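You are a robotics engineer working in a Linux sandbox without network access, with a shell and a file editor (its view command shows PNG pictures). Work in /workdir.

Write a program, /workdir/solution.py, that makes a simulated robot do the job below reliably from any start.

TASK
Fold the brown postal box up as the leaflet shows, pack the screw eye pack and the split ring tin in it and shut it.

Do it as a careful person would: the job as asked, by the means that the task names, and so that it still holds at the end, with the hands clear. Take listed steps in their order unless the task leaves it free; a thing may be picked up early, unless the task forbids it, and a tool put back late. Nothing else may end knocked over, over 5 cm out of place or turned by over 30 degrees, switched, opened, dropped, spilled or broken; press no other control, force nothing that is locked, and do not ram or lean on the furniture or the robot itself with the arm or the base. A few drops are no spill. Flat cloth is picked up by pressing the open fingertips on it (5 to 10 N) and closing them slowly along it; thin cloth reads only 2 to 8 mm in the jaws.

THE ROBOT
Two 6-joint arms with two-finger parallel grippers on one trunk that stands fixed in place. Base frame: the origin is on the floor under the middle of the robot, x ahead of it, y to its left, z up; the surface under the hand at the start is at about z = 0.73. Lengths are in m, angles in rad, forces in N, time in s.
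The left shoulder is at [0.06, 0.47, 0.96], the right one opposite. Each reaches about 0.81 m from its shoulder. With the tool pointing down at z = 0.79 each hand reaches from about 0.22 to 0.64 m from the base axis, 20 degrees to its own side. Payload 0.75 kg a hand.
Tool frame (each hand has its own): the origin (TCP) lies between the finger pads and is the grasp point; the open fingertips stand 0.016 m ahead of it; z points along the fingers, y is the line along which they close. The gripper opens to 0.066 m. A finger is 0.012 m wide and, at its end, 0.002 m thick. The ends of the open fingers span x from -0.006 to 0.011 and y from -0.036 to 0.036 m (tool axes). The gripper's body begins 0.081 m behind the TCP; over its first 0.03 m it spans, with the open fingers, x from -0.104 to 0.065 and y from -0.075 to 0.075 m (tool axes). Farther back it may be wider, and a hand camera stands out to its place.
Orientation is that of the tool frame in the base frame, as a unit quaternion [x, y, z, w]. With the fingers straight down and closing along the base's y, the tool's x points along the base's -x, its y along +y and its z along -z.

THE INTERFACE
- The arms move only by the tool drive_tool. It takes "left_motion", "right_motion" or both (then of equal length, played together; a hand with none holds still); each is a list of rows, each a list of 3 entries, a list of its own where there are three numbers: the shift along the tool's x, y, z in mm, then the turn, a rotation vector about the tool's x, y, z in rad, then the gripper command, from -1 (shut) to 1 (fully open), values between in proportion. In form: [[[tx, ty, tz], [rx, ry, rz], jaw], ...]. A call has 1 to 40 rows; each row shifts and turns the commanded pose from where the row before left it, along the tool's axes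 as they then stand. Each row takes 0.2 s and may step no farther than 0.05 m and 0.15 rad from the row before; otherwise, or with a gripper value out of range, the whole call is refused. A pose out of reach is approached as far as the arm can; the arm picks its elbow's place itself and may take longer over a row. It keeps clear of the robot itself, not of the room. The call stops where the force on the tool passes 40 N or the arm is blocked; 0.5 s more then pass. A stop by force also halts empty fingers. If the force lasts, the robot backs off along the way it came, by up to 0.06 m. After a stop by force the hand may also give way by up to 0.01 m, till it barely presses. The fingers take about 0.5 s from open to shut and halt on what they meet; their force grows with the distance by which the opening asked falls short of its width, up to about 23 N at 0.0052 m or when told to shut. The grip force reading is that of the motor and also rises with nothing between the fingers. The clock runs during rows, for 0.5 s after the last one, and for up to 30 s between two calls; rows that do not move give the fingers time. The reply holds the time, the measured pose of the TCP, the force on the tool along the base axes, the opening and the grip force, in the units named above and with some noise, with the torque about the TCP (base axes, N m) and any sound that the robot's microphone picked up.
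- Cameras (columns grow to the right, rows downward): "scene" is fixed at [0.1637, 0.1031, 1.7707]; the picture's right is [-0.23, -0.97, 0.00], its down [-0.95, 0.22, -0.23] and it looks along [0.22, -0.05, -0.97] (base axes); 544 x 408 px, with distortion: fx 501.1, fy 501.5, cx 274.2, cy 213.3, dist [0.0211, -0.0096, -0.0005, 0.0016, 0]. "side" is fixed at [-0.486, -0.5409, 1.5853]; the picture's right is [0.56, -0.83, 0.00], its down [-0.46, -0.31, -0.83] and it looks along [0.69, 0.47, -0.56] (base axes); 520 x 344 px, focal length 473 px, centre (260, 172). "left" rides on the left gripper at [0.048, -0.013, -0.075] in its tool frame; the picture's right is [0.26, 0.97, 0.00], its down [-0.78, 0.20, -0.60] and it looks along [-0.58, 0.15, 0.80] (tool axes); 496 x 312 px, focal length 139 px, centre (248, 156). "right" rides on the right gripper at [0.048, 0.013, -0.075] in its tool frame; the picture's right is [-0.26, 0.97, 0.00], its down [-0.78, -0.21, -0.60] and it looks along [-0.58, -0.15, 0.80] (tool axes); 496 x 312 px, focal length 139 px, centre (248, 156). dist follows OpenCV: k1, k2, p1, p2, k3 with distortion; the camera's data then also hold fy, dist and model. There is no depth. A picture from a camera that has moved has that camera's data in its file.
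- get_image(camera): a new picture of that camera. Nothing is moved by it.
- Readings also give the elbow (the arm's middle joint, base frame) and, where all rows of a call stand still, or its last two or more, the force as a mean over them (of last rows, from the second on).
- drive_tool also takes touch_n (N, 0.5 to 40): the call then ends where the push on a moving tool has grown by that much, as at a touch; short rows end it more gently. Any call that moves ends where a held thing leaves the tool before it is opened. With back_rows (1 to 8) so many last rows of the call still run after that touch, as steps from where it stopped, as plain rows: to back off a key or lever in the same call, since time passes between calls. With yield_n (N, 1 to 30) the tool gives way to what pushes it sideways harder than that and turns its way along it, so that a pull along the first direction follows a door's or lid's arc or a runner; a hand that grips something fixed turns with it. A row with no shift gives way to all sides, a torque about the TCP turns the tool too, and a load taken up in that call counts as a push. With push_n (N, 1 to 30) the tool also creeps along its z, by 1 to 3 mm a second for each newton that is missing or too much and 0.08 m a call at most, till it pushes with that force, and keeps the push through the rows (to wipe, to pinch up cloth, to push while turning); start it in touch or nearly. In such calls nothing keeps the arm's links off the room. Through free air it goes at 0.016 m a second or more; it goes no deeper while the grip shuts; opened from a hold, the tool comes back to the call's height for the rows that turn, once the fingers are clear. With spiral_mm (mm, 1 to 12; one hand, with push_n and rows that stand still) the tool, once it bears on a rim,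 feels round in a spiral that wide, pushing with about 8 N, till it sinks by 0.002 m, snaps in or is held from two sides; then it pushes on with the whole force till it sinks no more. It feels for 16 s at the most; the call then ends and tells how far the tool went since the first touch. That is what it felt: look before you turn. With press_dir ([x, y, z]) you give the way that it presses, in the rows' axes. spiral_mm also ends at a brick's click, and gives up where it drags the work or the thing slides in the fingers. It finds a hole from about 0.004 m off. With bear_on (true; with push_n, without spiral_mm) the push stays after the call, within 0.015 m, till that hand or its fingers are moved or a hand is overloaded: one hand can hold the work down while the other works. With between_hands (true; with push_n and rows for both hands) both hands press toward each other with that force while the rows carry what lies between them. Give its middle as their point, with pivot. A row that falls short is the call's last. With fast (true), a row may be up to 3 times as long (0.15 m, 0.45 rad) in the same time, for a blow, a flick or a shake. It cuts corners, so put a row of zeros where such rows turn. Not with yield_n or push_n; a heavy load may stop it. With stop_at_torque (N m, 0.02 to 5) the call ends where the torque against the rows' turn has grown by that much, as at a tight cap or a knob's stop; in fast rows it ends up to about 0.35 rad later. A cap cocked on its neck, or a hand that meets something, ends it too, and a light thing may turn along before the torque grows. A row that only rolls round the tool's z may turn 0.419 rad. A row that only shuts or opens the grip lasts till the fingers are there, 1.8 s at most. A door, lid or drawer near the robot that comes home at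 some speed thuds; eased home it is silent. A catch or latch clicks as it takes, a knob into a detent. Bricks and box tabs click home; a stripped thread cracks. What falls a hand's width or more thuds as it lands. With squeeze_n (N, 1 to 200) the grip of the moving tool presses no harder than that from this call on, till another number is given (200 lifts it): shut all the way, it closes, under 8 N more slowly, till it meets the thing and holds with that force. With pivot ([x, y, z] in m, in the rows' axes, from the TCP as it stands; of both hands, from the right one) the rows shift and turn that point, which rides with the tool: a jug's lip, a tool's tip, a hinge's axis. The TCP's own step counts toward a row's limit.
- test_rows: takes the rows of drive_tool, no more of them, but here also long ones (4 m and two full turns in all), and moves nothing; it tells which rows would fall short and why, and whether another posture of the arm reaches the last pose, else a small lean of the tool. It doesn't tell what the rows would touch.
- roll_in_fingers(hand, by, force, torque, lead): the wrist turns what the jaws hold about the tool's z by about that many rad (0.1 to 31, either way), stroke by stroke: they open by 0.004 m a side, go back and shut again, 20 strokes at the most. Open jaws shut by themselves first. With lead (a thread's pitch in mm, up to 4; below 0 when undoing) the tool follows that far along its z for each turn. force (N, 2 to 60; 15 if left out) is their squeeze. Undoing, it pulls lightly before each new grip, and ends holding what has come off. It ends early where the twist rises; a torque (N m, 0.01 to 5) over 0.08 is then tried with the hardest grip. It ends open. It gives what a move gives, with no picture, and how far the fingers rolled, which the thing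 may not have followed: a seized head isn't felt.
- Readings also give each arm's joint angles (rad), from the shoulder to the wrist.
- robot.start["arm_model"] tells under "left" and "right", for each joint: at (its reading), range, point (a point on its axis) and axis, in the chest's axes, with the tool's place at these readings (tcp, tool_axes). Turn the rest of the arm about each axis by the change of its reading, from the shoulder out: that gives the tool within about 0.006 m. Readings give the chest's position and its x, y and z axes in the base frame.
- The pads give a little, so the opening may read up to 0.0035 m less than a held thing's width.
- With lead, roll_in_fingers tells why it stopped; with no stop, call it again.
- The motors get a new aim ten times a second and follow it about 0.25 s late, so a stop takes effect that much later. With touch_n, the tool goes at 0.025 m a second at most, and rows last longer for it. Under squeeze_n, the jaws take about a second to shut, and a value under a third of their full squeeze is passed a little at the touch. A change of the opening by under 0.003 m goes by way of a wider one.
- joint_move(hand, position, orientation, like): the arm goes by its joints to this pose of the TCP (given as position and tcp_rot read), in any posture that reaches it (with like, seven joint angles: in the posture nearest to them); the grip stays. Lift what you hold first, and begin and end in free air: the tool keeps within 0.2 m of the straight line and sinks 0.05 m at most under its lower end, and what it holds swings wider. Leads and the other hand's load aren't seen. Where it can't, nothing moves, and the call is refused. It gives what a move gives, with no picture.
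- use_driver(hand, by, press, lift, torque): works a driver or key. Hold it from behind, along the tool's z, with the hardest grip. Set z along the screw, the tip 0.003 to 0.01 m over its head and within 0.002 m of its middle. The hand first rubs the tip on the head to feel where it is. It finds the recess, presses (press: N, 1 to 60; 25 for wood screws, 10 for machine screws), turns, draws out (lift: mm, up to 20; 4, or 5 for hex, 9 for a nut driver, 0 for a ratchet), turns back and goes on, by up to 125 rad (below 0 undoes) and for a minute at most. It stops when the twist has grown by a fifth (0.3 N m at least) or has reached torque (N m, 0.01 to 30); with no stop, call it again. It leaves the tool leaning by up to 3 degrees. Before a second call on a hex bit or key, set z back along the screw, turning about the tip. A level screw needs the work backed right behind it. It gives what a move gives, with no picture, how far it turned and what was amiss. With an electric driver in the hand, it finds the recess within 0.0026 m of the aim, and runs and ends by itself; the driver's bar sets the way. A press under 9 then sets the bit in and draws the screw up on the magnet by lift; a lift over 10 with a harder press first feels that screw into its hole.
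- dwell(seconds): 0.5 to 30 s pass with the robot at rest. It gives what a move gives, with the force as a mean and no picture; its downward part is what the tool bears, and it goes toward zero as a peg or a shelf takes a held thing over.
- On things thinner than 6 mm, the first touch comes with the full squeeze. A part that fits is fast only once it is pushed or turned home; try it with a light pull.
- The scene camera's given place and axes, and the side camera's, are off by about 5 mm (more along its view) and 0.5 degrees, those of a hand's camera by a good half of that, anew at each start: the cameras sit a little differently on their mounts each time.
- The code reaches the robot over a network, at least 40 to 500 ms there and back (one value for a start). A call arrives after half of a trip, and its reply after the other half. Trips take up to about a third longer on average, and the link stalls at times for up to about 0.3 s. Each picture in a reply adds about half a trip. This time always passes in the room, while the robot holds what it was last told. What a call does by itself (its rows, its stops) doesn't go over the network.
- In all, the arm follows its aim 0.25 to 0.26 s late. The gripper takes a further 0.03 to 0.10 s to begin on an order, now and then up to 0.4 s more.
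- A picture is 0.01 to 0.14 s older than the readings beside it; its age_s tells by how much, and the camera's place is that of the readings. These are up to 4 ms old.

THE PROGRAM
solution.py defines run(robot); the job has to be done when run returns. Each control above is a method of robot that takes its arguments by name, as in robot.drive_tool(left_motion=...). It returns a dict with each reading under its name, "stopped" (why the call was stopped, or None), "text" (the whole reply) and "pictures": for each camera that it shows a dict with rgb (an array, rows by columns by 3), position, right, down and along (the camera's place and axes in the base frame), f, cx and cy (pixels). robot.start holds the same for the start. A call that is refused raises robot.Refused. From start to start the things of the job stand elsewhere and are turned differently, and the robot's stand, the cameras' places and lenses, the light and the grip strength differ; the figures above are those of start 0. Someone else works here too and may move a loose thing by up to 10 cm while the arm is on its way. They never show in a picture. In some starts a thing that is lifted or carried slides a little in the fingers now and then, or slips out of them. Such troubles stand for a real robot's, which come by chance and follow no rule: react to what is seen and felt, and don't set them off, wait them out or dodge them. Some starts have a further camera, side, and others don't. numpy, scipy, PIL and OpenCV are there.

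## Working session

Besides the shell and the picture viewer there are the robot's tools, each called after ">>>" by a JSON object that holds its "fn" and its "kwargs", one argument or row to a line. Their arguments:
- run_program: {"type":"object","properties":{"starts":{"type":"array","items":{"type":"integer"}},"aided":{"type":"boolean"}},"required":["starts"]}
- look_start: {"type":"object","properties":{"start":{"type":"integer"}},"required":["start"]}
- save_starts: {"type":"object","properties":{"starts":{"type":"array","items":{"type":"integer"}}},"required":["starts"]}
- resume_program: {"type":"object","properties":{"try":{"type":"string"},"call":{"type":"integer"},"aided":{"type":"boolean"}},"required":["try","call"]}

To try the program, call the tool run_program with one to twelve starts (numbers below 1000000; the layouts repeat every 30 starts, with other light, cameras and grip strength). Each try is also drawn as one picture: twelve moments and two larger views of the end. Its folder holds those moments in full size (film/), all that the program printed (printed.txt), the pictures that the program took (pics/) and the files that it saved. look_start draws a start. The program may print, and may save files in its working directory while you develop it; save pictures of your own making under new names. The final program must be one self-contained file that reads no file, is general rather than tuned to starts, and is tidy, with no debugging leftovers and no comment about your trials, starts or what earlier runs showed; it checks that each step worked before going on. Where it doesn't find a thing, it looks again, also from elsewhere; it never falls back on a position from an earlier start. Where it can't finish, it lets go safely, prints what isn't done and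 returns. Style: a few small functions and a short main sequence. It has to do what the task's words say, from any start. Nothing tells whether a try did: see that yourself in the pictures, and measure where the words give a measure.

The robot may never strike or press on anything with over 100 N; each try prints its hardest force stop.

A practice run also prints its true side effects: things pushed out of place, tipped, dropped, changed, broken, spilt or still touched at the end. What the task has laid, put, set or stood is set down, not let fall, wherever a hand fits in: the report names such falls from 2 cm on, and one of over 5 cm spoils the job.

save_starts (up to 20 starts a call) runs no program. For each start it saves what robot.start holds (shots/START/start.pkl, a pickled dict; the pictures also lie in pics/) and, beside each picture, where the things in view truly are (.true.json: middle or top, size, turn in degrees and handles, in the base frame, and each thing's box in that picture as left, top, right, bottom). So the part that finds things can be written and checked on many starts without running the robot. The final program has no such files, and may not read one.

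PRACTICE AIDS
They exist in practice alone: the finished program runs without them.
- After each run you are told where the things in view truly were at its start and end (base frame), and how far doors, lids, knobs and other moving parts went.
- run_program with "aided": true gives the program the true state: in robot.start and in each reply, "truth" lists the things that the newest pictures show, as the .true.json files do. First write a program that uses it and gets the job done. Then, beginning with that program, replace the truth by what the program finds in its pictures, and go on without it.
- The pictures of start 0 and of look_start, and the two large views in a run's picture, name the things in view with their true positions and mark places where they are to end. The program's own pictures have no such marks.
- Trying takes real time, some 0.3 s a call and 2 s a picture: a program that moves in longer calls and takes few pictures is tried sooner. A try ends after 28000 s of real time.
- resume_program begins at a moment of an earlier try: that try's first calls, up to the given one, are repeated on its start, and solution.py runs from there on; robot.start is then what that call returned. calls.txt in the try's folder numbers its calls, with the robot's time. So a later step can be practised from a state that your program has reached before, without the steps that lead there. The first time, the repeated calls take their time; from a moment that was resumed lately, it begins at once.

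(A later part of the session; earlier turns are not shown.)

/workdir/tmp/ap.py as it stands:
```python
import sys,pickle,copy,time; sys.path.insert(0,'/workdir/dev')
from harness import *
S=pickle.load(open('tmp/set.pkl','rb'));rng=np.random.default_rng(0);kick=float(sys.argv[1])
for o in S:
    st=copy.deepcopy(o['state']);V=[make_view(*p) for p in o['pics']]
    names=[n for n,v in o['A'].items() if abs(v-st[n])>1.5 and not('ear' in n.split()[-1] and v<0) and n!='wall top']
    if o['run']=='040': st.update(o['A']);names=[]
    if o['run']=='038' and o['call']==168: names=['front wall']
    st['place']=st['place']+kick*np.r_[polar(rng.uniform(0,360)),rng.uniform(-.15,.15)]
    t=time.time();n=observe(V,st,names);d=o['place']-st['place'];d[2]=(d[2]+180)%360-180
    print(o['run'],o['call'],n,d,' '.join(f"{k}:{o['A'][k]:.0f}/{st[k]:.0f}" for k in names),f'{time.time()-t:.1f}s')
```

```bash
cd /workdir; python3 tmp/ap.py 100 | awk '{gsub(/[\[\]]/," "); if (($4-5)^2+($5-5)^2>9 || ($6-0.6)^2>1.5 || NF>7) print}' | cut -c1-110
```

```text
024 58 292  5.2 4.8 1.   front wall:14/15 0.6s
027 87 297  5.3 5.2 1.   near side:82/82 0.7s
027 105 30   31.9  -3.2 -14.7  near back ear:86/14 near side:78/102 0.9s
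027 116 329  6.  5.3 0.8  far back ear:86/99 0.9s
027 133 273  6.  5.  0.8  near front ear:85/83 0.7s
027 144 253  6.5 6.1 0.8  far front ear:84/8 0.6s
027 156 282  6. 7. 1.  front wall:22/21 0.7s
035 131 246  5.6 5.2 0.8  near front ear:67/33 0.7s
035 140 271  5.3 5.8 0.9  far front ear:66/79 far side:76/77 0.8s
035 152 31  -54.1 -72.5   3.1  near side:70/24 far side:69/32 front wall:22/120 1.0s
038 54 40   59.7  -7.5 -25.6  far side:86/19 0.6s
038 68 325  5.  4.9 0.6  near side:2/2 0.6s
038 74 347  5.8 5.1 1.   near side:26/25 0.5s
038 83 52  -46.2  18.   13.4  near side:91/10 0.7s
038 105 340  6.  5.6 0.5  near side:81/82 0.6s
038 118 364  5.6 4.3 0.5  far back ear:86/73 far side:80/80 0.8s
038 138 290  6.  4.5 0.2  near front ear:88/31 0.8s
038 151 304  5.8 6.3 0.5  far front ear:85/103 0.7s
038 156 213  4.2 5.4 0.7  far side:86/86 near side:92/90 0.8s
038 168 39   11.8 -42.5 -12.7  front wall:0/80 0.8s
039 168 71    2.7 -68.1  -1.9  front wall:1/91 0.8s
039 174 309  5.3 5.4 0.3  front wall:21/25 0.7s
041 214 453  5.7 6.6 0.4  inner wall:91/-0 0.8s
041 229 492  3.7 6.1 0.9  near wing:2/2 0.9s
041 235 461  4.4 5.7 0.3  near wing:24/24 0.7s
041 246 462  4.9 5.  0.7  near wing:95/96 0.8s
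041 264 414  4.2 4.6 0.1  far wing:13/14 0.6s
041 275 495  4.  5.1 0.4  far wing:98/84 0.6s
041 285 359  4.7 4.1 0.2  flap:11/13 0.5s
041 296 538  4.9 4.7 1.   flap:100/121 0.6s
043 330 414  4.5 4.6 0.9  lid:54/55 back wall:50/49 0.8s
044 294 490  5.1 5.2 1.2  flap:62/62 0.7s
044 335 492  5.  4.9 0.3  flap:47/48 0.6s
045 327 399  4.1 4.2 0.9  flap:52/98 lid:52/54 back wall:51/50 0.9s
046 327 191    6.7 -53.6   0.7  flap:85/41 lid:95/123 back wall:88/-1 far back ear:90/1 1.0s
```

```bash
cd /workdir; cat runs/039_start21/solution.py; sed -n 1,60p runs/038_start21/solution.py; grep -n "^2[01]" runs/040_start21/calls.txt | head -5 | cut -c1-200
```

```text
import sys; sys.path.insert(0,'/workdir/dev')
from harness import *
def V(a): return np.r_[polar(a),0]
def place(c,sp=(10,10,3),r=(12,6,3,2)): fit(c.views(),c.state,{'place':list(sp)},reaches=r)
def rest(c): c.move({a:[rest_key(a)] for a in c.arms})
def main(c):
    F,B=c.front,c.back
    hold(c,B,stance(0,-1.05,V(120)),(0,25),24)
    for i in range(3):
        flick(c,F,Flap('front wall',0,123,190,0,-Y));c.state['front wall']=13;c.show('flick',sync=True)
        if c.state['front wall']>8: break
    c.mark('flick')
    ks=roll_keys(c,c.state['front wall']);k=ks[0]._replace(p=ks[0].p-14*box_frame(c.state)[0][:,1])
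    c.move({F:[k._replace(p=k.p+90*Z,step=None),k._replace(step=20)]})
    def st(t):
        c.view('scene');A=c.tangles()
        print(t,c.tip(F,-1),round(F.width),c.force(F),[round(A[n]) for n in('front wall','wall top','inner wall','near side','far side','near front ear','far front ear')])
    for i,j in ((0,17),(17,20),(20,22),(22,24),(24,26),(26,28),(28,30)):
        c.move({F:ks[i:j]},squeeze_n=200);st(j)
    c.mark('down')
    c.move({F:[ks[-1]._replace(jaw=-1)]*4});st('pinch');c.mark('pinch')
run=harness(main,('038_start21','ears-1'))
import sys; sys.path.insert(0,'/workdir/dev')
from harness import *
def V(a): return np.r_[polar(a),0]
def place(c,sp=(10,10,3),r=(12,6,3,2)): fit(c.views(),c.state,{'place':list(sp)},reaches=r)
def rest(c): c.move({a:[rest_key(a)] for a in c.arms})
def main(c):
    F,B=c.front,c.back
    HB=stance(0,-.6,V(150));HF=stance(0,.6,V(30))
    for name,x,lean,goal in(('far side',45,.6,(418,0,174)),('near side',-45,.4,(385,20,180))):
        fl=Flap(name,0,59,126,lean,-X);hold(c,B,HB,(x,25))
        for i in range(3):
            flick(c,F,fl);c.state[name]=12;c.show('flick',sync=True)
            if c.state[name]>8: break
        fold_over(c,F,fl,152);c.state[name]=88;c.show('fold',sync=True)
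        lift_off(c,B);drag(c,np.array(goal,float));place(c,(30,30,10),(20,12,6,3,2));c.show('dragged',())
    c.mark('sides')
    for end,(arm,oth,H) in ((1,(B,F,HF)),(-1,(F,B,HB))):
        rest(c);hold(c,oth,H,(0,-45*end),15)
        for s in (1,-1):
            n=('near' if s>0 else 'far')+(' back ear' if end>0 else ' front ear')
            fold_ear(c,arm,s,end,-1,-48,115);c.state[n]=65;fold_ear(c,arm,s,end,1,25,152);c.state[n]=90;c.show('ear',sync=True)
        if end<0:
            for s in(1,-1): square_up(c,F,s)
            c.show('square',sync=True)
        lift_off(c,oth);rest(c);place(c);c.mark(f'ears{end}')
    hold(c,B,stance(0,-1.05,V(120)),(0,25),24)
    flick(c,F,Flap('front wall',0,123,190,0,-Y));c.state['front wall']=13;c.show('flick',sync=True);c.mark('flick')
    ks=roll_keys(c,c.state['front wall']);k=ks[0]._replace(p=ks[0].p-14*box_frame(c.state)[0][:,1])
    c.move({F:[k._replace(p=k.p+90*Z,step=None),k._replace(step=20)]})
    def st(t):
        c.view('scene');A=c.tangles()
        print(t,c.tip(F,-1),round(F.width),c.force(F),[round(A[n]) for n in('front wall','wall top','inner wall','near side','far side','near front ear','far front ear')])
    for i,j in ((0,17),(17,20),(20,22),(22,24),(24,26),(26,28),(28,30)):
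        c.move({F:ks[i:j]},squeeze_n=200);st(j)
    c.mark('down')
    c.move({F:[ks[-1]._replace(jaw=-1)]*4});st('pinch');c.mark('pinch')
run=harness(main,('023_start21','drag'))
20:20 38.8 s get_image
21:21 41.9 s drive_tool
200:200 388.8 s drive_tool
201:201 389.0 s get_image
202:202 391.1 s drive_tool
```

```bash
cd /workdir; ls; wc -l src/*.py dev/*.py; cat dev/build.sh
```

```text
dev
pics
runs
shots
solution.py
src
start0
tmp
   175 src/a_model.py
   282 src/b_vision.py
   163 src/c_motion.py
    48 src/d_setup.py
    47 src/e_drag.py
   129 src/f_fold.py
    27 src/g_roll.py
    41 src/h_lid.py
   128 dev/ctl.py
    88 dev/dry.py
    55 dev/flat.py
    60 dev/harness.py
   104 dev/lib.py
    31 dev/plan.py
    22 dev/rec.py
   912 dev/sol.py
    19 dev/stage.py
  2331 total
#!/bin/bash
cd /workdir; cat src/[a-z]_*.py > dev/sol.py
```

```bash
cd /workdir; cat src/a_model.py src/b_vision.py
```

```text
"""Fold a postal box from its flat blank, pack two things in it and shut it.

Lengths are in mm. The box frame lies on the table under the middle of the box's base: X points
toward the robot, Y toward the lid, Z up. It is mirrored where the lid lies to the left, so that
the same moves serve with the hands' parts exchanged.
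"""
from collections import namedtuple

import cv2
import numpy as np
from scipy.ndimage import map_coordinates
from scipy.optimize import least_squares
from scipy.spatial.transform import Rotation

X, Y, Z = np.eye(3)
TABLE = 730.0


class Failed(Exception):
    """A step of the job could not be done."""


def unit(v):
    return np.asarray(v, float) / np.linalg.norm(v)


def rot(v):
    return cv2.Rodrigues(np.asarray(v, float))[0]


def rotvec(R):
    return Rotation.from_matrix(R).as_rotvec()


def axes(along, across):
    """Tool axes with z along one direction and y as near as may be to the other."""
    z = unit(along)
    y = unit(across - z * np.dot(across, z))
    return np.column_stack([np.cross(y, z), y, z])


def polar(degrees):
    return np.array([np.cos(np.radians(degrees)), np.sin(np.radians(degrees))])


# ---------------------------------------------------------------------------------- the arms

SIDE = {"left": 1, "right": -1}
UPPER_ARM, FOREARM, HAND = np.array([60.0, 0, 300]), 300.0, 199.7
FLANGE = np.array([[0, 0, 1.0], [0, 1, 0], [-1, 0, 0]])
LIMITS = np.array([[-3.05, -1.81, 0.04, -3.05, -1.83, -3.05], [3.05, 1.22, 3.1, 3.05, 2.19, 3.05]])
SOFTNESS = np.array([13, 3.4, 3.4, 12, 16, 40]) * 1e-6  # rad per N mm
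TIP = np.array([3.0, 0, 16])


def shoulder(side):
    return np.array([60.0, 470 * side, 960])


def chain(side, q):
    """The tool's place and axes, and a point and the direction of each joint's axis."""
    waist = rot(-side * q[0] * Z)
    upper = waist @ rot(q[1] * Y)
    fore = upper @ rot((q[2] - np.pi / 2) * Y)
    rolled = fore @ rot(-side * q[3] * X)
    R = rolled @ rot(q[4] * Y) @ rot(-side * q[5] * X) @ FLANGE
    elbow = shoulder(side) + upper @ UPPER_ARM
    wrist = elbow + FOREARM * fore[:, 0]
    points = [shoulder(side)] * 2 + [elbow] + [wrist] * 3
    turns = [-side * Z, waist[:, 1], waist[:, 1], -side * fore[:, 0], rolled[:, 1], -side * R[:, 2]]
    return wrist + HAND * R[:, 2], R, np.array(points), np.array(turns)


def forward(side, q):
    return chain(side, q)[:2]


def inverse(side, p, R):
    """The joint angles that give this pose, with the elbow up and the wrist bent down."""
    w = p - HAND * R[:, 2] - shoulder(side)
    upper, crank = np.linalg.norm(UPPER_ARM), np.arctan2(UPPER_ARM[0], UPPER_ARM[2])
    cosine = (w @ w - upper ** 2 - FOREARM ** 2) / (2 * upper * FOREARM)
    if abs(cosine) > 1:
        raise Failed(f"a hand cannot reach {p.round()}")
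    heading, bend = np.arctan2(w[1], w[0]), np.arccos(cosine)
    lift = np.arctan2(np.hypot(w[0], w[1]), w[2]) - crank
    lift -= np.arctan2(FOREARM * np.sin(bend), upper + FOREARM * cosine)
    M = (rot(heading * Z) @ rot((lift + bend + crank - np.pi / 2) * Y)).T @ R @ FLANGE.T
    q = np.array([-side * heading, lift, bend + crank, -side * np.arctan2(M[1, 0], -M[2, 0]),
                  np.arccos(np.clip(M[0, 0], -1, 1)), -side * np.arctan2(M[0, 1], M[0, 2])])
    if (q < LIMITS[0]).any() or (q > LIMITS[1]).any():
        raise Failed(f"a hand cannot take its pose at {p.round()}")
    return q


def friction_band(side, q):
    """How far each joint rests from its command after turning up and after turning down."""
    _, R, points, _ = chain(side, q)
    out = unit((points[3] - points[0]) * [1, 1, 0])
    load = (points[3] + points[2] / 2 - 1.5 * points[0] + 80 * R[:, 2]) @ out / 1000
    return (np.array([-5, 21 * load - 4.4, -1, -1, 0, -2]) / 1000,
            np.array([5, 60 * load, 12.5, 1, 6, 2]) / 1000)


def give(side, q, force):
    """How far each joint yields when the tool exerts this force."""
    p, _, points, turns = chain(side, q)
    return SOFTNESS * (np.cross(turns, p - points) @ force)


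# ----------------------------------------------------------------------------------- the box

CARD = 3.0
Panel = namedtuple("Panel", "parent hinge out rim normals")


def panel(parent, hinge, out, corners):
    """A piece of card that points `out` from a crease `hinge` away from the base's middle."""
    corners = np.array(corners, float)
    rim, normals = [], []
    for a, b in zip(corners, np.roll(corners, -1, 0)):
        count = max(2, int(np.linalg.norm(b - a) / 5))
        normal = unit([b[1] - a[1], a[0] - b[0], 0])
        normal *= np.sign(normal[:2] @ (a - corners.mean(0)))
        rim += [[*point, 0] for point in np.linspace(a, b, count + 1)[:-1]]
        normals += [normal] * count
    return Panel(parent, hinge * out + CARD / 2 * Z, out, np.array(rim), np.array(normals))


def strip(y0, half0, y1, half1):
    return [(half0, y0), (half1, y1), (-half1, y1), (-half0, y0)]


def blank():
    """The panels of the flat blank, each after the one that it hangs on."""
    side = np.array([(96.5, -63), (155.4, -63), (155.4, 63), (96.5, 63)])
    ear = np.array([(99, 63), (153.5, 63), (153.5, 103.2), (143.4, 123.2), (99, 123.2)])
    wing = np.array([(91.5, 132.8), (106.1, 136.1), (119.5, 147.9), (132, 166.1), (142.9, 187.8),
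                     (142.9, 222), (91.5, 242.5)])
    panels = {
        "base": panel(None, 0, X, strip(-66.5, 96.5, 66.5, 96.5)),
        "front wall": panel("base", 66.5, -Y, strip(-66.5, 96.5, -125.5, 96.5)),
        "wall top": panel("front wall", 125.5, -Y, strip(-125.5, 93.7, -132, 93.7)),
        "inner wall": panel("wall top", 132, -Y, strip(-132, 93.7, -189.6, 90.8)),
        "back wall": panel("base", 66.5, Y, strip(66.5, 96.5, 126, 96.5)),
        "lid": panel("back wall", 126, Y, strip(126, 91.5, 248.5, 91.5)),
        "flap": panel("lid", 248.5, Y, strip(248.5, 87.3, 299.4, 75.4))}
    for name, s in (("near", 1), ("far", -1)):
        panels[f"{name} side"] = panel("base", 96.5, s * X, side * [s, 1])
        panels[f"{name} front ear"] = panel(f"{name} side", 63, -Y, ear * [s, -1])
        panels[f"{name} back ear"] = panel(f"{name} side", 63, Y, ear * [s, 1])
        panels[f"{name} wing"] = panel("lid", 91.5, s * X, wing * [s, 1])
    return panels


PANELS = blank()


def box_frame(state):
    """Axes and origin of the box frame."""
    x, y, turn = state["place"]
    return rot(np.radians(turn) * Z) * [state["mirror"], 1, 1], np.array([x, y, TABLE])


def panel_poses(state):
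    """For each panel, the rotation and shift that take it from the flat blank to where it is."""
    poses = {"base": box_frame(state)}
    for name, part in PANELS.items():
        if part.parent:
            R, t = poses[part.parent]
            fold = rot(np.radians(state[name]) * np.array([part.out[1], -part.out[0], 0]))
            poses[name] = R @ fold, t + R @ (part.hinge - fold @ part.hinge)
    return poses


# ------------------------------------------------------------------------------ the pictures
# The state is a dict: "place" (x, y, turn) and "mirror" of the box, each crease's angle under its
# panel's name, "scene" (that camera's shift and turn) and, for each hand, the errors of its six
# joint readings followed by the shift and turn of its camera on the mount.

View = namedtuple("View", "name rgb cardness focal centre origin axes joints")
Edges = namedtuple("Edges", "view owners points normals pixels")
ARM_SPREAD = np.array([0.03, 0.02, 0.02, 0.06, 0.06, 0.06, 2, 2, 3, 0.005, 0.005, 0.005])
SCENE_SPREAD = np.array([4, 4, 8, 0.008, 0.008, 0.008])
FINGER = np.array([(19.08, 53.52, -35), (7.88, 33.33, 16.42), (-1.72, 32.86, 15.16),
                   (-18.65, 37.25, -35)])


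def make_view(name, picture, joints=None):
    """An undistorted picture with its camera; a hand camera's place is in the tool frame."""
    rgb, focal = np.asarray(picture["rgb"], np.float32), picture["f"]
    if "dist" in picture:
        lens = [np.array([[focal, 0, picture["cx"]], [0, fy, picture["cy"]], [0, 0, 1]])
                for fy in (picture["fy"], focal)]
        rgb = cv2.undistort(rgb, lens[0], np.array(picture["dist"], float), None, lens[1])
    if name in SIDE:
        origin = np.array([48.0, -13 * SIDE[name], -75])
        frame = axes([-0.577, 0.153 * SIDE[name], 0.802], [0.2565 * SIDE[name], 0.9665, 0])
        frame = np.column_stack([frame[:, 1], -frame[:, 0], frame[:, 2]])
    else:
        origin = 1000 * np.array(picture["position"])
        frame = np.column_stack([picture[k] for k in ("right", "down", "along")])
    cardness = np.clip((redness(rgb) - 0.03) * 10, -1, 1) * (rgb.max(-1) > 45)
    centre = np.array([picture["cx"], picture["cy"]]) - 0.5
    return View(name, rgb, cardness, focal, centre, origin, frame, joints)


def redness(rgb):
    """Above zero on brown card, below zero on the green table."""
    return (rgb[..., 0] - rgb[..., 1]) / (rgb.max(-1) + 10)


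def tool_pose(view, state):
    return forward(SIDE[view.name], view.joints + state[view.name][:6])


def camera(view, state):
    error = state[view.name][-6:]
    origin, frame = view.origin + error[:3], rot(error[3:]) @ view.axes
    if view.name in SIDE:
        p, R = tool_pose(view, state)
        return p + R @ origin, R @ frame
    return origin, frame


def project(view, state, points):
    """Pixels of these points; those behind the camera go far off the picture."""
    origin, frame = camera(view, state)
    d = (points - origin) @ frame
    return view.centre + view.focal * d[..., :2] / np.maximum(d[..., 2:], 2)


def sample(image, pixels, outside=0.0):
    at = [pixels[..., 1], pixels[..., 0]]
    if image.ndim == 3:
        return np.stack([sample(layer, pixels, outside) for layer in np.moveaxis(image, 2, 0)], -1)
    return map_coordinates(image, at, order=1, cval=outside)


RIM = np.vstack([part.rim for part in PANELS.values()])
RIM_NORMALS = np.vstack([part.normals for part in PANELS.values()])
RIM_OWNERS = np.repeat(np.arange(len(PANELS)), [len(part.rim) for part in PANELS.values()])


def placed(poses, owners, points):
    """Points of the flat blank, moved along with the panels that own them."""
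    R, t = (np.array(part)[owners] for part in zip(*poses.values()))
    return np.einsum("nij,...nj->...ni", R, points) + t


def silhouette(view, state):
    """The pixels that the box would cover."""
    mask = np.zeros(view.cardness.shape, np.float32)
    faces = placed(panel_poses(state), RIM_OWNERS, np.stack([RIM, RIM + CARD * Z]))
    pixels = np.round(16 * project(view, state, faces)).astype(np.int32)
    for owner in range(len(PANELS)):
        hull = cv2.convexHull(pixels[:, RIM_OWNERS == owner].reshape(-1, 2))
        cv2.fillConvexPoly(mask, hull, 1.0, shift=4)
    return mask


def overlap(views, state):
    """How well the box as believed covers card and spares the table, in pixels."""
    return sum(float((silhouette(view, state) * view.cardness).sum()) for view in views)


def choose(views, state, options):
    """Adopt whichever of these changes to the state fits the pictures best."""
    state.update(max(options, key=lambda option: overlap(views, {**state, **option})))


def find_steps(view, level, pixels, normals, reach):
    """Where `level` falls most steeply along each normal, and the colours before and after."""
    along = np.arange(-reach - 3, reach + 3.1, 0.5)
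    colours = sample(view.rgb, pixels[:, None] + normals[:, None] * along[:, None])
    values, rows = level(colours), np.arange(len(pixels))[:, None]
    best = (values[:, 4:-8] - values[:, 8:-4]).argmax(1)
    window = best[:, None] + np.arange(13)
    values, colours = values[rows, window], colours[rows, window]
    share = np.clip((values - values[:, -1:]) / (values[:, :1] - values[:, -1:] + 1e-6), 0, 1)
    offset = along[best] + 0.5 * (share.sum(1) - 0.5)
    return pixels + normals * offset[:, None], colours[:, 0], colours[:, -1]


def picture_normals(view, state, points, tangents, outward):
    """Pixels of edge points, and the edges' normals in the picture on the outward side."""
    pixels = project(view, state, points)
    run = project(view, state, tangents) - pixels
    normals = run[..., ::-1] * [1, -1] / (np.linalg.norm(run, axis=-1, keepdims=True) + 1e-9)
    sign = np.sign(((project(view, state, outward) - pixels) * normals).sum(-1, keepdims=True))
    return pixels, normals * sign


def card_edges(view, state, reach):
    """Points of the box's outline, matched with steps from card to table in the picture."""
    poses = panel_poses(state)
    pixels, normals = picture_normals(view, state, *placed(poses, RIM_OWNERS, np.stack(
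        [RIM, RIM + np.cross(Z, RIM_NORMALS), RIM + RIM_NORMALS])))
    upper = project(view, state, placed(poses, RIM_OWNERS, RIM + CARD * Z))
    raised = ((upper - pixels) * normals).sum(1, keepdims=True) > 0
    pixels, points = np.where(raised, upper, pixels), RIM + raised * CARD * Z
    free = sample(silhouette(view, state), pixels + 3 * normals, 1.0) == 0
    found, inside, outside = find_steps(view, lambda c: c[..., 0] - c[..., 1], pixels, normals, reach)
    good = (free & (redness(inside) > 0.07) & (redness(outside) < 0.02) & (inside.max(1) > 40)
            & (redness(inside) - redness(outside) > 0.15) & (outside.max(1) > 0.35 * inside.max(1)))
    return Edges(view, RIM_OWNERS[good], points[good], normals[good], found[good])


def finger_edges(view, state, reach):
    """Points of the open fingers' outline, matched with steps from dark to bright."""
    spans = ((0.2, 0.92, 14), (0.25, 0.75, 5), (0.06, 0.8, 14))
    rows = [(m * (a + t * (b - a)), m * (b - a) / 100, m * (a + t * (b - a) - FINGER.mean(0)) / 100)
            for m in ([1, 1, 1], [1, -1, 1])
            for a, b, span in zip(FINGER, FINGER[1:], spans) for t in np.linspace(*span)]
    points, tangents, outward = np.moveaxis(rows, 1, 0)
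    p, R = tool_pose(view, state)
    pixels, normals = picture_normals(
        view, state, *(p + np.stack([points, points + tangents, points + outward]) @ R.T))
    found, inside, outside = find_steps(view, lambda c: -c.mean(-1), pixels, normals, reach)
    good = outside.mean(1) > 1.6 * inside.mean(1) + 8
    return Edges(view, None, points[good], normals[good], found[good])


def misfit(matches, state):
    """Distances, in pixels, between the edges as believed and as seen."""
    poses, errors = panel_poses(state), []
    for view, owners, points, normals, pixels in matches:
        if owners is None:
            p, R = tool_pose(view, state)
            points, weight = p + points @ R.T, 2
        else:
            points, weight = placed(poses, owners, points), 1
        errors.append(weight * ((project(view, state, points) - pixels) * normals).sum(1))
    return np.concatenate(errors)


def fit(views, state, spreads, prior=None, reaches=(8, 4, 2), finders=(card_edges,)):
    """Adjust the named parts of the state to the edges seen; returns how many edge points agree."""
    prior = {**state, **(prior or {})}
    mean = np.hstack([prior[name] for name in spreads])
    spread = np.hstack(list(spreads.values()))
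    cuts = np.cumsum([np.size(value) for value in spreads.values()])[:-1]

    def unpack(x):
        parts = np.split(mean + x * spread, cuts)
        return {name: part if len(part) > 1 else part[0] for name, part in zip(spreads, parts)}

    def residuals(x):
        errors = misfit(matches, {**state, **unpack(x)}) / scale
        return np.r_[np.sign(errors) * np.sqrt(np.log1p(errors ** 2)), x]

    x = (np.hstack([state[name] for name in spreads]) - mean) / spread
    for reach in reaches:
        matches = [find(view, state, reach) for view in views for find in finders
                   if find is card_edges or view.name in SIDE]
        scale = max(0.6, reach / 4)
        x = least_squares(residuals, x, max_nfev=12, ftol=1e-4).x
        state.update(unpack(x))
    return int((abs(misfit(matches, state)) < 1).sum())


CELL = 3.0
GRID = np.stack(np.meshgrid(np.arange(90, 780, CELL), np.arange(-660, 660, CELL)), -1)


def from_above(view, state, image, height, outside=0.0):
    """A picture's values on the grid of the table, for things of this height."""
    points = np.dstack([GRID, np.full(GRID.shape[:2], TABLE + height)])
    return sample(image, project(view, state, points), outside)


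def stencil(outlines, turn, margin=0):
    """Grid weights that average over these outlines, less the average over a band round them."""
    half = int((max(np.linalg.norm(o, axis=1).max() for o in outlines) + margin) / CELL) + 2
    inside = np.zeros((2 * half + 1,) * 2, np.float32)
    for outline in outlines:
        cells = np.array(outline)[:, :2] @ rot(np.radians(turn) * Z)[:2, :2].T / CELL + half
        cv2.fillPoly(inside, [np.round(16 * cells).astype(np.int32)], 1.0, shift=4)
    width = 2 * int(margin / CELL) + 1
    band = cv2.dilate(inside, cv2.getStructuringElement(cv2.MORPH_ELLIPSE, (width, width))) - inside
    return inside / inside.sum() - band / max(band.sum(), 1)


def sweep(evidence, weights):
    return cv2.filter2D(evidence, -1, weights, borderType=cv2.BORDER_CONSTANT)


def best_match(scores_at, turns):
    """The highest score over the grid and these turns, and its place (x, y, turn)."""
    found = []
    for turn in turns:
        scores = scores_at(turn) * (GRID[..., 0] > 220) * (abs(GRID[..., 1]) < 600)
        cell = np.unravel_index(scores.argmax(), scores.shape)
        found.append((scores[cell], np.r_[GRID[cell], turn]))
    return max(found, key=lambda match: match[0])


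def new_state():
    state = {name: 0.0 for name, part in PANELS.items() if part.parent}
    state.update(place=np.zeros(3), mirror=1, scene=np.zeros(6), left=np.zeros(12), right=np.zeros(12))
    return state


def find_blank(views, state):
    """Search the whole table for the flat blank; returns how many edge points agree."""
    evidence = sum(from_above(view, state, view.cardness, CARD) for view in views) / len(views)
    outlines = [part.rim for part in PANELS.values()]
    _, state["place"] = best_match(lambda turn: sweep(evidence, stencil(outlines, turn, 20)), range(0, 360, 4))
    state["mirror"] = 1 if polar(state["place"][2])[0] < 0 else -1
    return fit(views, state, {"place": [20, 20, 5]})



def find_tin(view, state):
    """Score and place of the tin: a disc that is redder or pinker than all round it."""
    red, green, blue = np.moveaxis(view.rgb, 2, 0)
    pinkness = np.clip((red + blue - 2 * green) / (view.rgb.max(-1) + 30), -0.1, 0.3) / 0.4
    evidence = from_above(view, state, pinkness, 9)
    disc = 26 * np.array([polar(angle) for angle in range(0, 360, 15)])
    return best_match(lambda turn: sweep(evidence, stencil([disc], turn, 12)), [0])


def find_pack(view, state):
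    """Score and place of the pack: an orange stripe along one edge of a dark oblong."""
    yellowness = (view.rgb[..., 1] - view.rgb[..., 2]) / (view.rgb.max(-1) + 10)
    orange = np.clip(np.minimum(6 * (redness(view.rgb) - 0.22), 12 * (yellowness - 0.05)), 0, 1)
    orange = from_above(view, state, orange, 17)
    dark = from_above(view, state, -np.log(view.rgb.mean(-1) + 10), 17)

    def scores_at(turn):
        stripe, body, *sides = (stencil([strip(y0, 41, y1, 41)], turn)
                                for y0, y1 in ((-22, -13), (-7, 22), (-40, -28), (32, 44)))
        striped = sweep(orange, stripe) - np.maximum(sweep(orange, body), sweep(orange, sides[0]))
        darker = sweep(dark, body) - np.maximum(*(sweep(dark, side) for side in sides))
        return striped * np.clip(4 * darker, 0, 1)

    return best_match(scores_at, range(0, 360, 4))


def climb(views, state, steps=(48, 24, 12, 6)):
    """Shift and turn the box as believed for as long as it covers more card."""
    moves = np.vstack([np.zeros(3), np.diag([1, 1, 0.3]), -np.diag([1, 1, 0.3])])
    for step in steps:
        before = None
        while before is None or (before != state["place"]).any():
            before = state["place"]
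            choose(views, state, [{"place": before + step * move} for move in moves])


def observe(views, state, creases=()):
    """Update the box's place and the angles of these creases; returns how many edge points agree."""
    for _ in range(2 if creases else 1):
        for name in creases:
            choose(views, state, [{name: angle} for angle in (state[name], *range(0, 121, 6))])
        climb(views, state)
    return fit(views, state, {"place": [10, 10, 3], **{name: 8 for name in creases}}, reaches=(10, 5, 3, 2))
```

```bash
cd /workdir; cat src/c_motion.py src/d_setup.py src/e_drag.py
```

```text
# ------------------------------------------------------------------------------------ moving
# A Key is where a tool is meant to be, with its jaw command and the force that it is to exert.
# It is reached along a straight line in steps of `step` mm a row, or by the joints if that is None.
# A Stance is a way to hold the tool in the box frame; `finger` picks the fingertip that is steered
# (0 for the point between them).

Key = namedtuple("Key", "p R jaw force step")
Stance = namedtuple("Stance", "along across jaw finger")
STROKE = 66.0


class Stopped(Failed):
    """A move was cut short."""


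class Arm:
    def __init__(self, name, state):
        self.name, self.side, self.state = name, SIDE[name], state
        self.joints = self.read_pose = self.width = self.told = self.aim = None

    def read(self, reply):
        self.read_pose = (1000 * np.array(reply[f"{self.name}_position"]),
                          Rotation.from_quat(reply[f"{self.name}_tcp_rot"]).as_matrix())
        self.joints = np.delete(reply[f"{self.name}_joint angles"], 2)
        self.width = 1000 * reply[f"{self.name}_grip_width"]

    def offsets(self):
        return self.state[self.name][:6]

    def pose(self):
        return forward(self.side, self.joints + self.offsets())

    def restart(self, told, jaw):
        """Go on from where the arm is, which was commanded to the pose `told`."""
        self.told, self.aim = told, Key(*self.pose(), jaw, np.zeros(3), None)

    def waypoints(self, keys):
        """True joint angles, jaw command and force for each row on the way through these keys."""
        q, rows = inverse(self.side, *self.aim[:2]), []
        for last, key in zip([self.aim] + keys, keys):
            turn, start = rotvec(last.R.T @ key.R), q
            needs = [1, np.linalg.norm(key.p - last.p) / (key.step or 40), np.linalg.norm(turn) / 0.12,
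                     np.linalg.norm(key.force - last.force) / 5, abs(key.jaw - last.jaw) * 1.5]
            if key.step is None:
                goal = inverse(self.side, key.p, key.R)
                needs.append(abs(goal - start).max() / 0.16)
            for t in np.linspace(0, 1, int(np.ceil(max(needs))) + 1)[1:]:
                if key.step is None:
                    q = start + t * (goal - start)
                else:
                    q = inverse(self.side, last.p + t * (key.p - last.p), last.R @ rot(t * turn))
                rows.append((q, last.jaw + t * (key.jaw - last.jaw), last.force + t * (key.force - last.force)))
        return rows

    def commands(self, keys):
        """The poses to command, allowing for the readings' errors, joint friction and softness."""
        lag = self.joints - inverse(self.side, *self.told)
        last, poses = inverse(self.side, *self.aim[:2]), []
        for q, jaw, force in self.waypoints(keys):
            yielded, (rising, falling) = give(self.side, q, force), friction_band(self.side, q)
            moving = abs(q - last) > 8e-4
            urge, last = np.where(moving, q - last, yielded), np.where(moving, q, last)
            lag = np.where(urge > 8e-4, rising, np.where(urge < -8e-4, falling, np.clip(lag, rising, falling)))
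            poses.append((*forward(self.side, q - self.offsets() - lag + yielded), jaw))
        return poses


def relative_rows(start, poses, splits):
    """drive_tool rows from the pose `start` through these poses, each step cut into equal parts."""
    rows = []
    for (p0, R0, *_), (p1, R1, jaw), parts in zip([start] + poses, poses, splits):
        turn = rotvec(R0.T @ R1) / parts
        rows += [[((R0 @ rot(i * turn)).T @ (p1 - p0) / parts).tolist(), turn.tolist(), float(np.clip(jaw, -1, 1))]
                 for i in range(parts)]
    return rows


def parts_needed(start, poses):
    return [int(max(np.linalg.norm(p1 - p0) / 48, np.linalg.norm(rotvec(R0.T @ R1)) / 0.145)) + 1
            for (p0, R0, *_), (p1, R1, _) in zip([start] + poses, poses)]


class Cell:
    """The robot with what is known of its arms, its cameras and the box."""

    def __init__(self, robot):
        self.robot, self.state = robot, new_state()
        self.arms = [Arm(name, self.state) for name in SIDE]
        self.sounds = ""

    @property
    def front(self):
        """The arm on the side of the box's front wall."""
        return self.arms[self.state["mirror"] < 0]

    @property
    def back(self):
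        """The arm on the side of the lid."""
        return self.arms[self.state["mirror"] > 0]

    def read(self, reply):
        for arm in self.arms:
            arm.read(reply)

    def jump(self, arm, p, R):
        """Move by the robot's own joint move, after which the commanded pose is known exactly."""
        like = inverse(arm.side, p, R)
        self.read(self.robot.joint_move(
            hand=arm.name, position=(p / 1000).tolist(), like=np.insert(like, 2, 0).tolist(),
            orientation=Rotation.from_matrix(R).as_quat().tolist()))
        arm.restart((p, R), arm.aim.jaw if arm.aim else 1)

    def move(self, plans, **options):
        """Take each arm through its keys; the arms move together."""
        poses = {arm: arm.commands(keys) for arm, keys in plans.items()}
        length = max(map(len, poses.values()))
        poses = {arm: track + track[-1:] * (length - len(track)) for arm, track in poses.items()}
        splits = np.max([parts_needed(arm.told, track) for arm, track in poses.items()], 0)
        rows = {f"{arm.name}_motion": relative_rows(arm.told, track, splits) for arm, track in poses.items()}
        for first in range(0, splits.sum(), 40):
            reply = self.robot.drive_tool(**{name: r[first:first + 40] for name, r in rows.items()}, **options)
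            self.read(reply)
            if reply["stopped"]:
                for arm in plans:
                    arm.restart(arm.read_pose, np.clip(2 * arm.width / STROKE - 1, -1, 1))
                raise Stopped(reply["stopped"])
        for arm, keys in plans.items():
            arm.told, arm.aim = poses[arm][-1][:2], keys[-1]

    def wait(self, seconds):
        self.read(self.robot.dwell(seconds=seconds))

    def finger_offset(self, finger, width):
        return TIP + self.state["mirror"] * finger * (width / 2 + 1) * Y

    def key(self, stance, tip, step=None, force=(0, 0, 0)):
        """The key that puts the stance's fingertip at this point of the box frame."""
        frame, origin = box_frame(self.state)
        R = axes(frame @ stance.along, self.state["mirror"] * frame @ stance.across)
        offset = self.finger_offset(stance.finger, STROKE * (stance.jaw + 1) / 2)
        return Key(origin + frame @ tip - R @ offset, R, stance.jaw, frame @ force, step)

    def tip(self, arm, finger=0):
        """Where a fingertip is in the box frame."""
        (frame, origin), (p, R) = box_frame(self.state), arm.pose()
        return (p + R @ self.finger_offset(finger, arm.width) - origin) @ frame

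    def view(self, name):
        picture = self.robot.get_image(camera=name)["pictures"][name]
        return make_view(name, picture, next((arm.joints for arm in self.arms if arm.name == name), None))

    def views(self):
        return [self.view(name) for name in ("scene", *SIDE)]


def free_key(p, R, jaw=1, step=None):
    return Key(np.array(p, float), R, jaw, np.zeros(3), step)


def rest_key(arm):
    return free_key([290, 350 * arm.side, 930], axes(-Z, Y))


# ------------------------------------------------------------------------------ getting ready

# From the blank's middle: ahead, toward the hand's own side, height; the tool's lean; its roll.
SURVEY = [((0, 120, 170), (0, -0.2), 0.2), ((20, 100, 90), (-0.05, -0.7), 1.2),
          ((-20, 20, 90), (0.6, -0.05), -0.2), ((0, 200, 80), (-0.3, -0.1), -0.9),
          ((-50, 200, 90), (0, 0.1), 1.3)]


def survey_key(cell, arm, shift, lean, roll):
    frame, origin = box_frame(cell.state)
    p = origin + 50 * frame[:, 1] + np.multiply(shift, [1, arm.side, 1])
    p[0] = np.clip(p[0], 300, 420)
    R = axes([lean[0], lean[1] * arm.side, -1], rot(-arm.side * roll * Z) @ Y)
    while np.linalg.norm(p - HAND * R[:, 2] - shoulder(arm.side)) > 570:
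        p += 10 * unit((shoulder(arm.side) - p) * [1, 1, 0])
    return free_key(p, R)


def rough_offsets(view, state):
    """Bring a hand's first picture near enough to the blank for its edges to be matched."""
    for joint in (4, 3, 5, 0) * 2:
        choose([view], state, [{view.name: state[view.name] + step * np.eye(12)[joint]}
                               for step in np.linspace(-0.08, 0.08, 11) / (3 if joint == 0 else 1)])


def calibrate(cell):
    """Find the blank, and learn the errors of the arms and cameras from pictures of it."""
    state, views = cell.state, [cell.view("scene")]
    state.update(new_state())
    if find_blank(views, state) < 60:
        raise Failed("the flat box is not in sight")
    finders, zero = (card_edges, finger_edges), new_state()
    for arm in cell.arms:
        seen = []
        for station in SURVEY:
            cell.move({arm: [survey_key(cell, arm, *station)] * 2})
            seen.append(cell.view(arm.name))
            if len(seen) == 1:
                rough_offsets(seen[0], state)
            fit(seen, state, {arm.name: ARM_SPREAD}, {arm.name: zero[arm.name]}, (12, 6, 3), finders)
        cell.move({arm: [rest_key(arm)]})
        views += seen
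    spreads = {"left": ARM_SPREAD, "right": ARM_SPREAD, "scene": SCENE_SPREAD}
    agreeing = fit(views, state, {**spreads, "place": [30, 30, 3]}, {name: zero[name] for name in spreads},
                   (4, 3, 2, 2), finders)
    return agreeing


def reaching(arm, tip, across=Y):
    """Tool axes for this fingertip place: upright, or leaning as far as the reach calls for."""
    out = (tip - shoulder(arm.side)) * [1, 1, 0]
    lean = np.clip((np.linalg.norm(out) - 480) / 6, 0, 33)
    return axes(polar(lean) @ [-Z, unit(out)], across)


def tip_key(arm, tip, step=None, force=(0, 0, 0)):
    R = reaching(arm, tip)
    return Key(tip - R @ TIP, R, -1, np.array(force, float), step)


def on_blank(state, place, points):
    frame, origin = box_frame({**state, "place": place})
    return origin + points @ frame.T


def drag_point(cell, arm, goal):
    """The point of flat card that this hand reaches best at both ends of a drag."""
    tray = cell.state["front wall"] > 45
    rows = range(130, 240 if tray else 285, 20) if arm is cell.back else (-15, 0) if tray else range(-170, -50, 20)
    points = np.array([(x, y, CARD) for x in ((-20, 0, 20) if tray else (-60, 0, 60)) for y in rows])
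    best = np.array([370, 170 * arm.side, TABLE])
    costs = [np.linalg.norm((on_blank(cell.state, place, points) - best) * [2, 1, 0], axis=1)
             for place in (cell.state["place"], goal)]
    return points[np.max(costs, 0).argmin()]


def drag(cell, goal, press=8, pull=0.4):
    """Slide the blank to a place under two fingertips."""
    start, plans = cell.state["place"], {}
    change = goal - start
    change[2] = (change[2] + 180) % 360 - 180
    count = int(max(np.linalg.norm(change[:2]) + 4 * abs(change[2]), 30) / 10)
    places = [start + t * change for t in np.linspace(0, 1, count + 1)]
    for arm in cell.arms:
        point = drag_point(cell, arm, goal)
        plans[arm] = [on_blank(cell.state, place, point) for place in places]
    cell.move({arm: [tip_key(arm, tips[0] + 90 * Z), tip_key(arm, tips[0] + 10 * Z, 20)]
               for arm, tips in plans.items()})
    cell.move({arm: [tip_key(arm, tips[0], 4), tip_key(arm, tips[0], 4, -press * Z)]
               + [tip_key(arm, tip, 50, press * (pull * unit(tip - last) - Z)) for last, tip in zip(tips, tips[1:])]
               for arm, tips in plans.items()})
    cell.move({arm: [tip_key(arm, tips[-1], 4), tip_key(arm, tips[-1] + 90 * Z, 25)] for arm, tips in plans.items()})
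    cell.state["place"] = places[-1]
```

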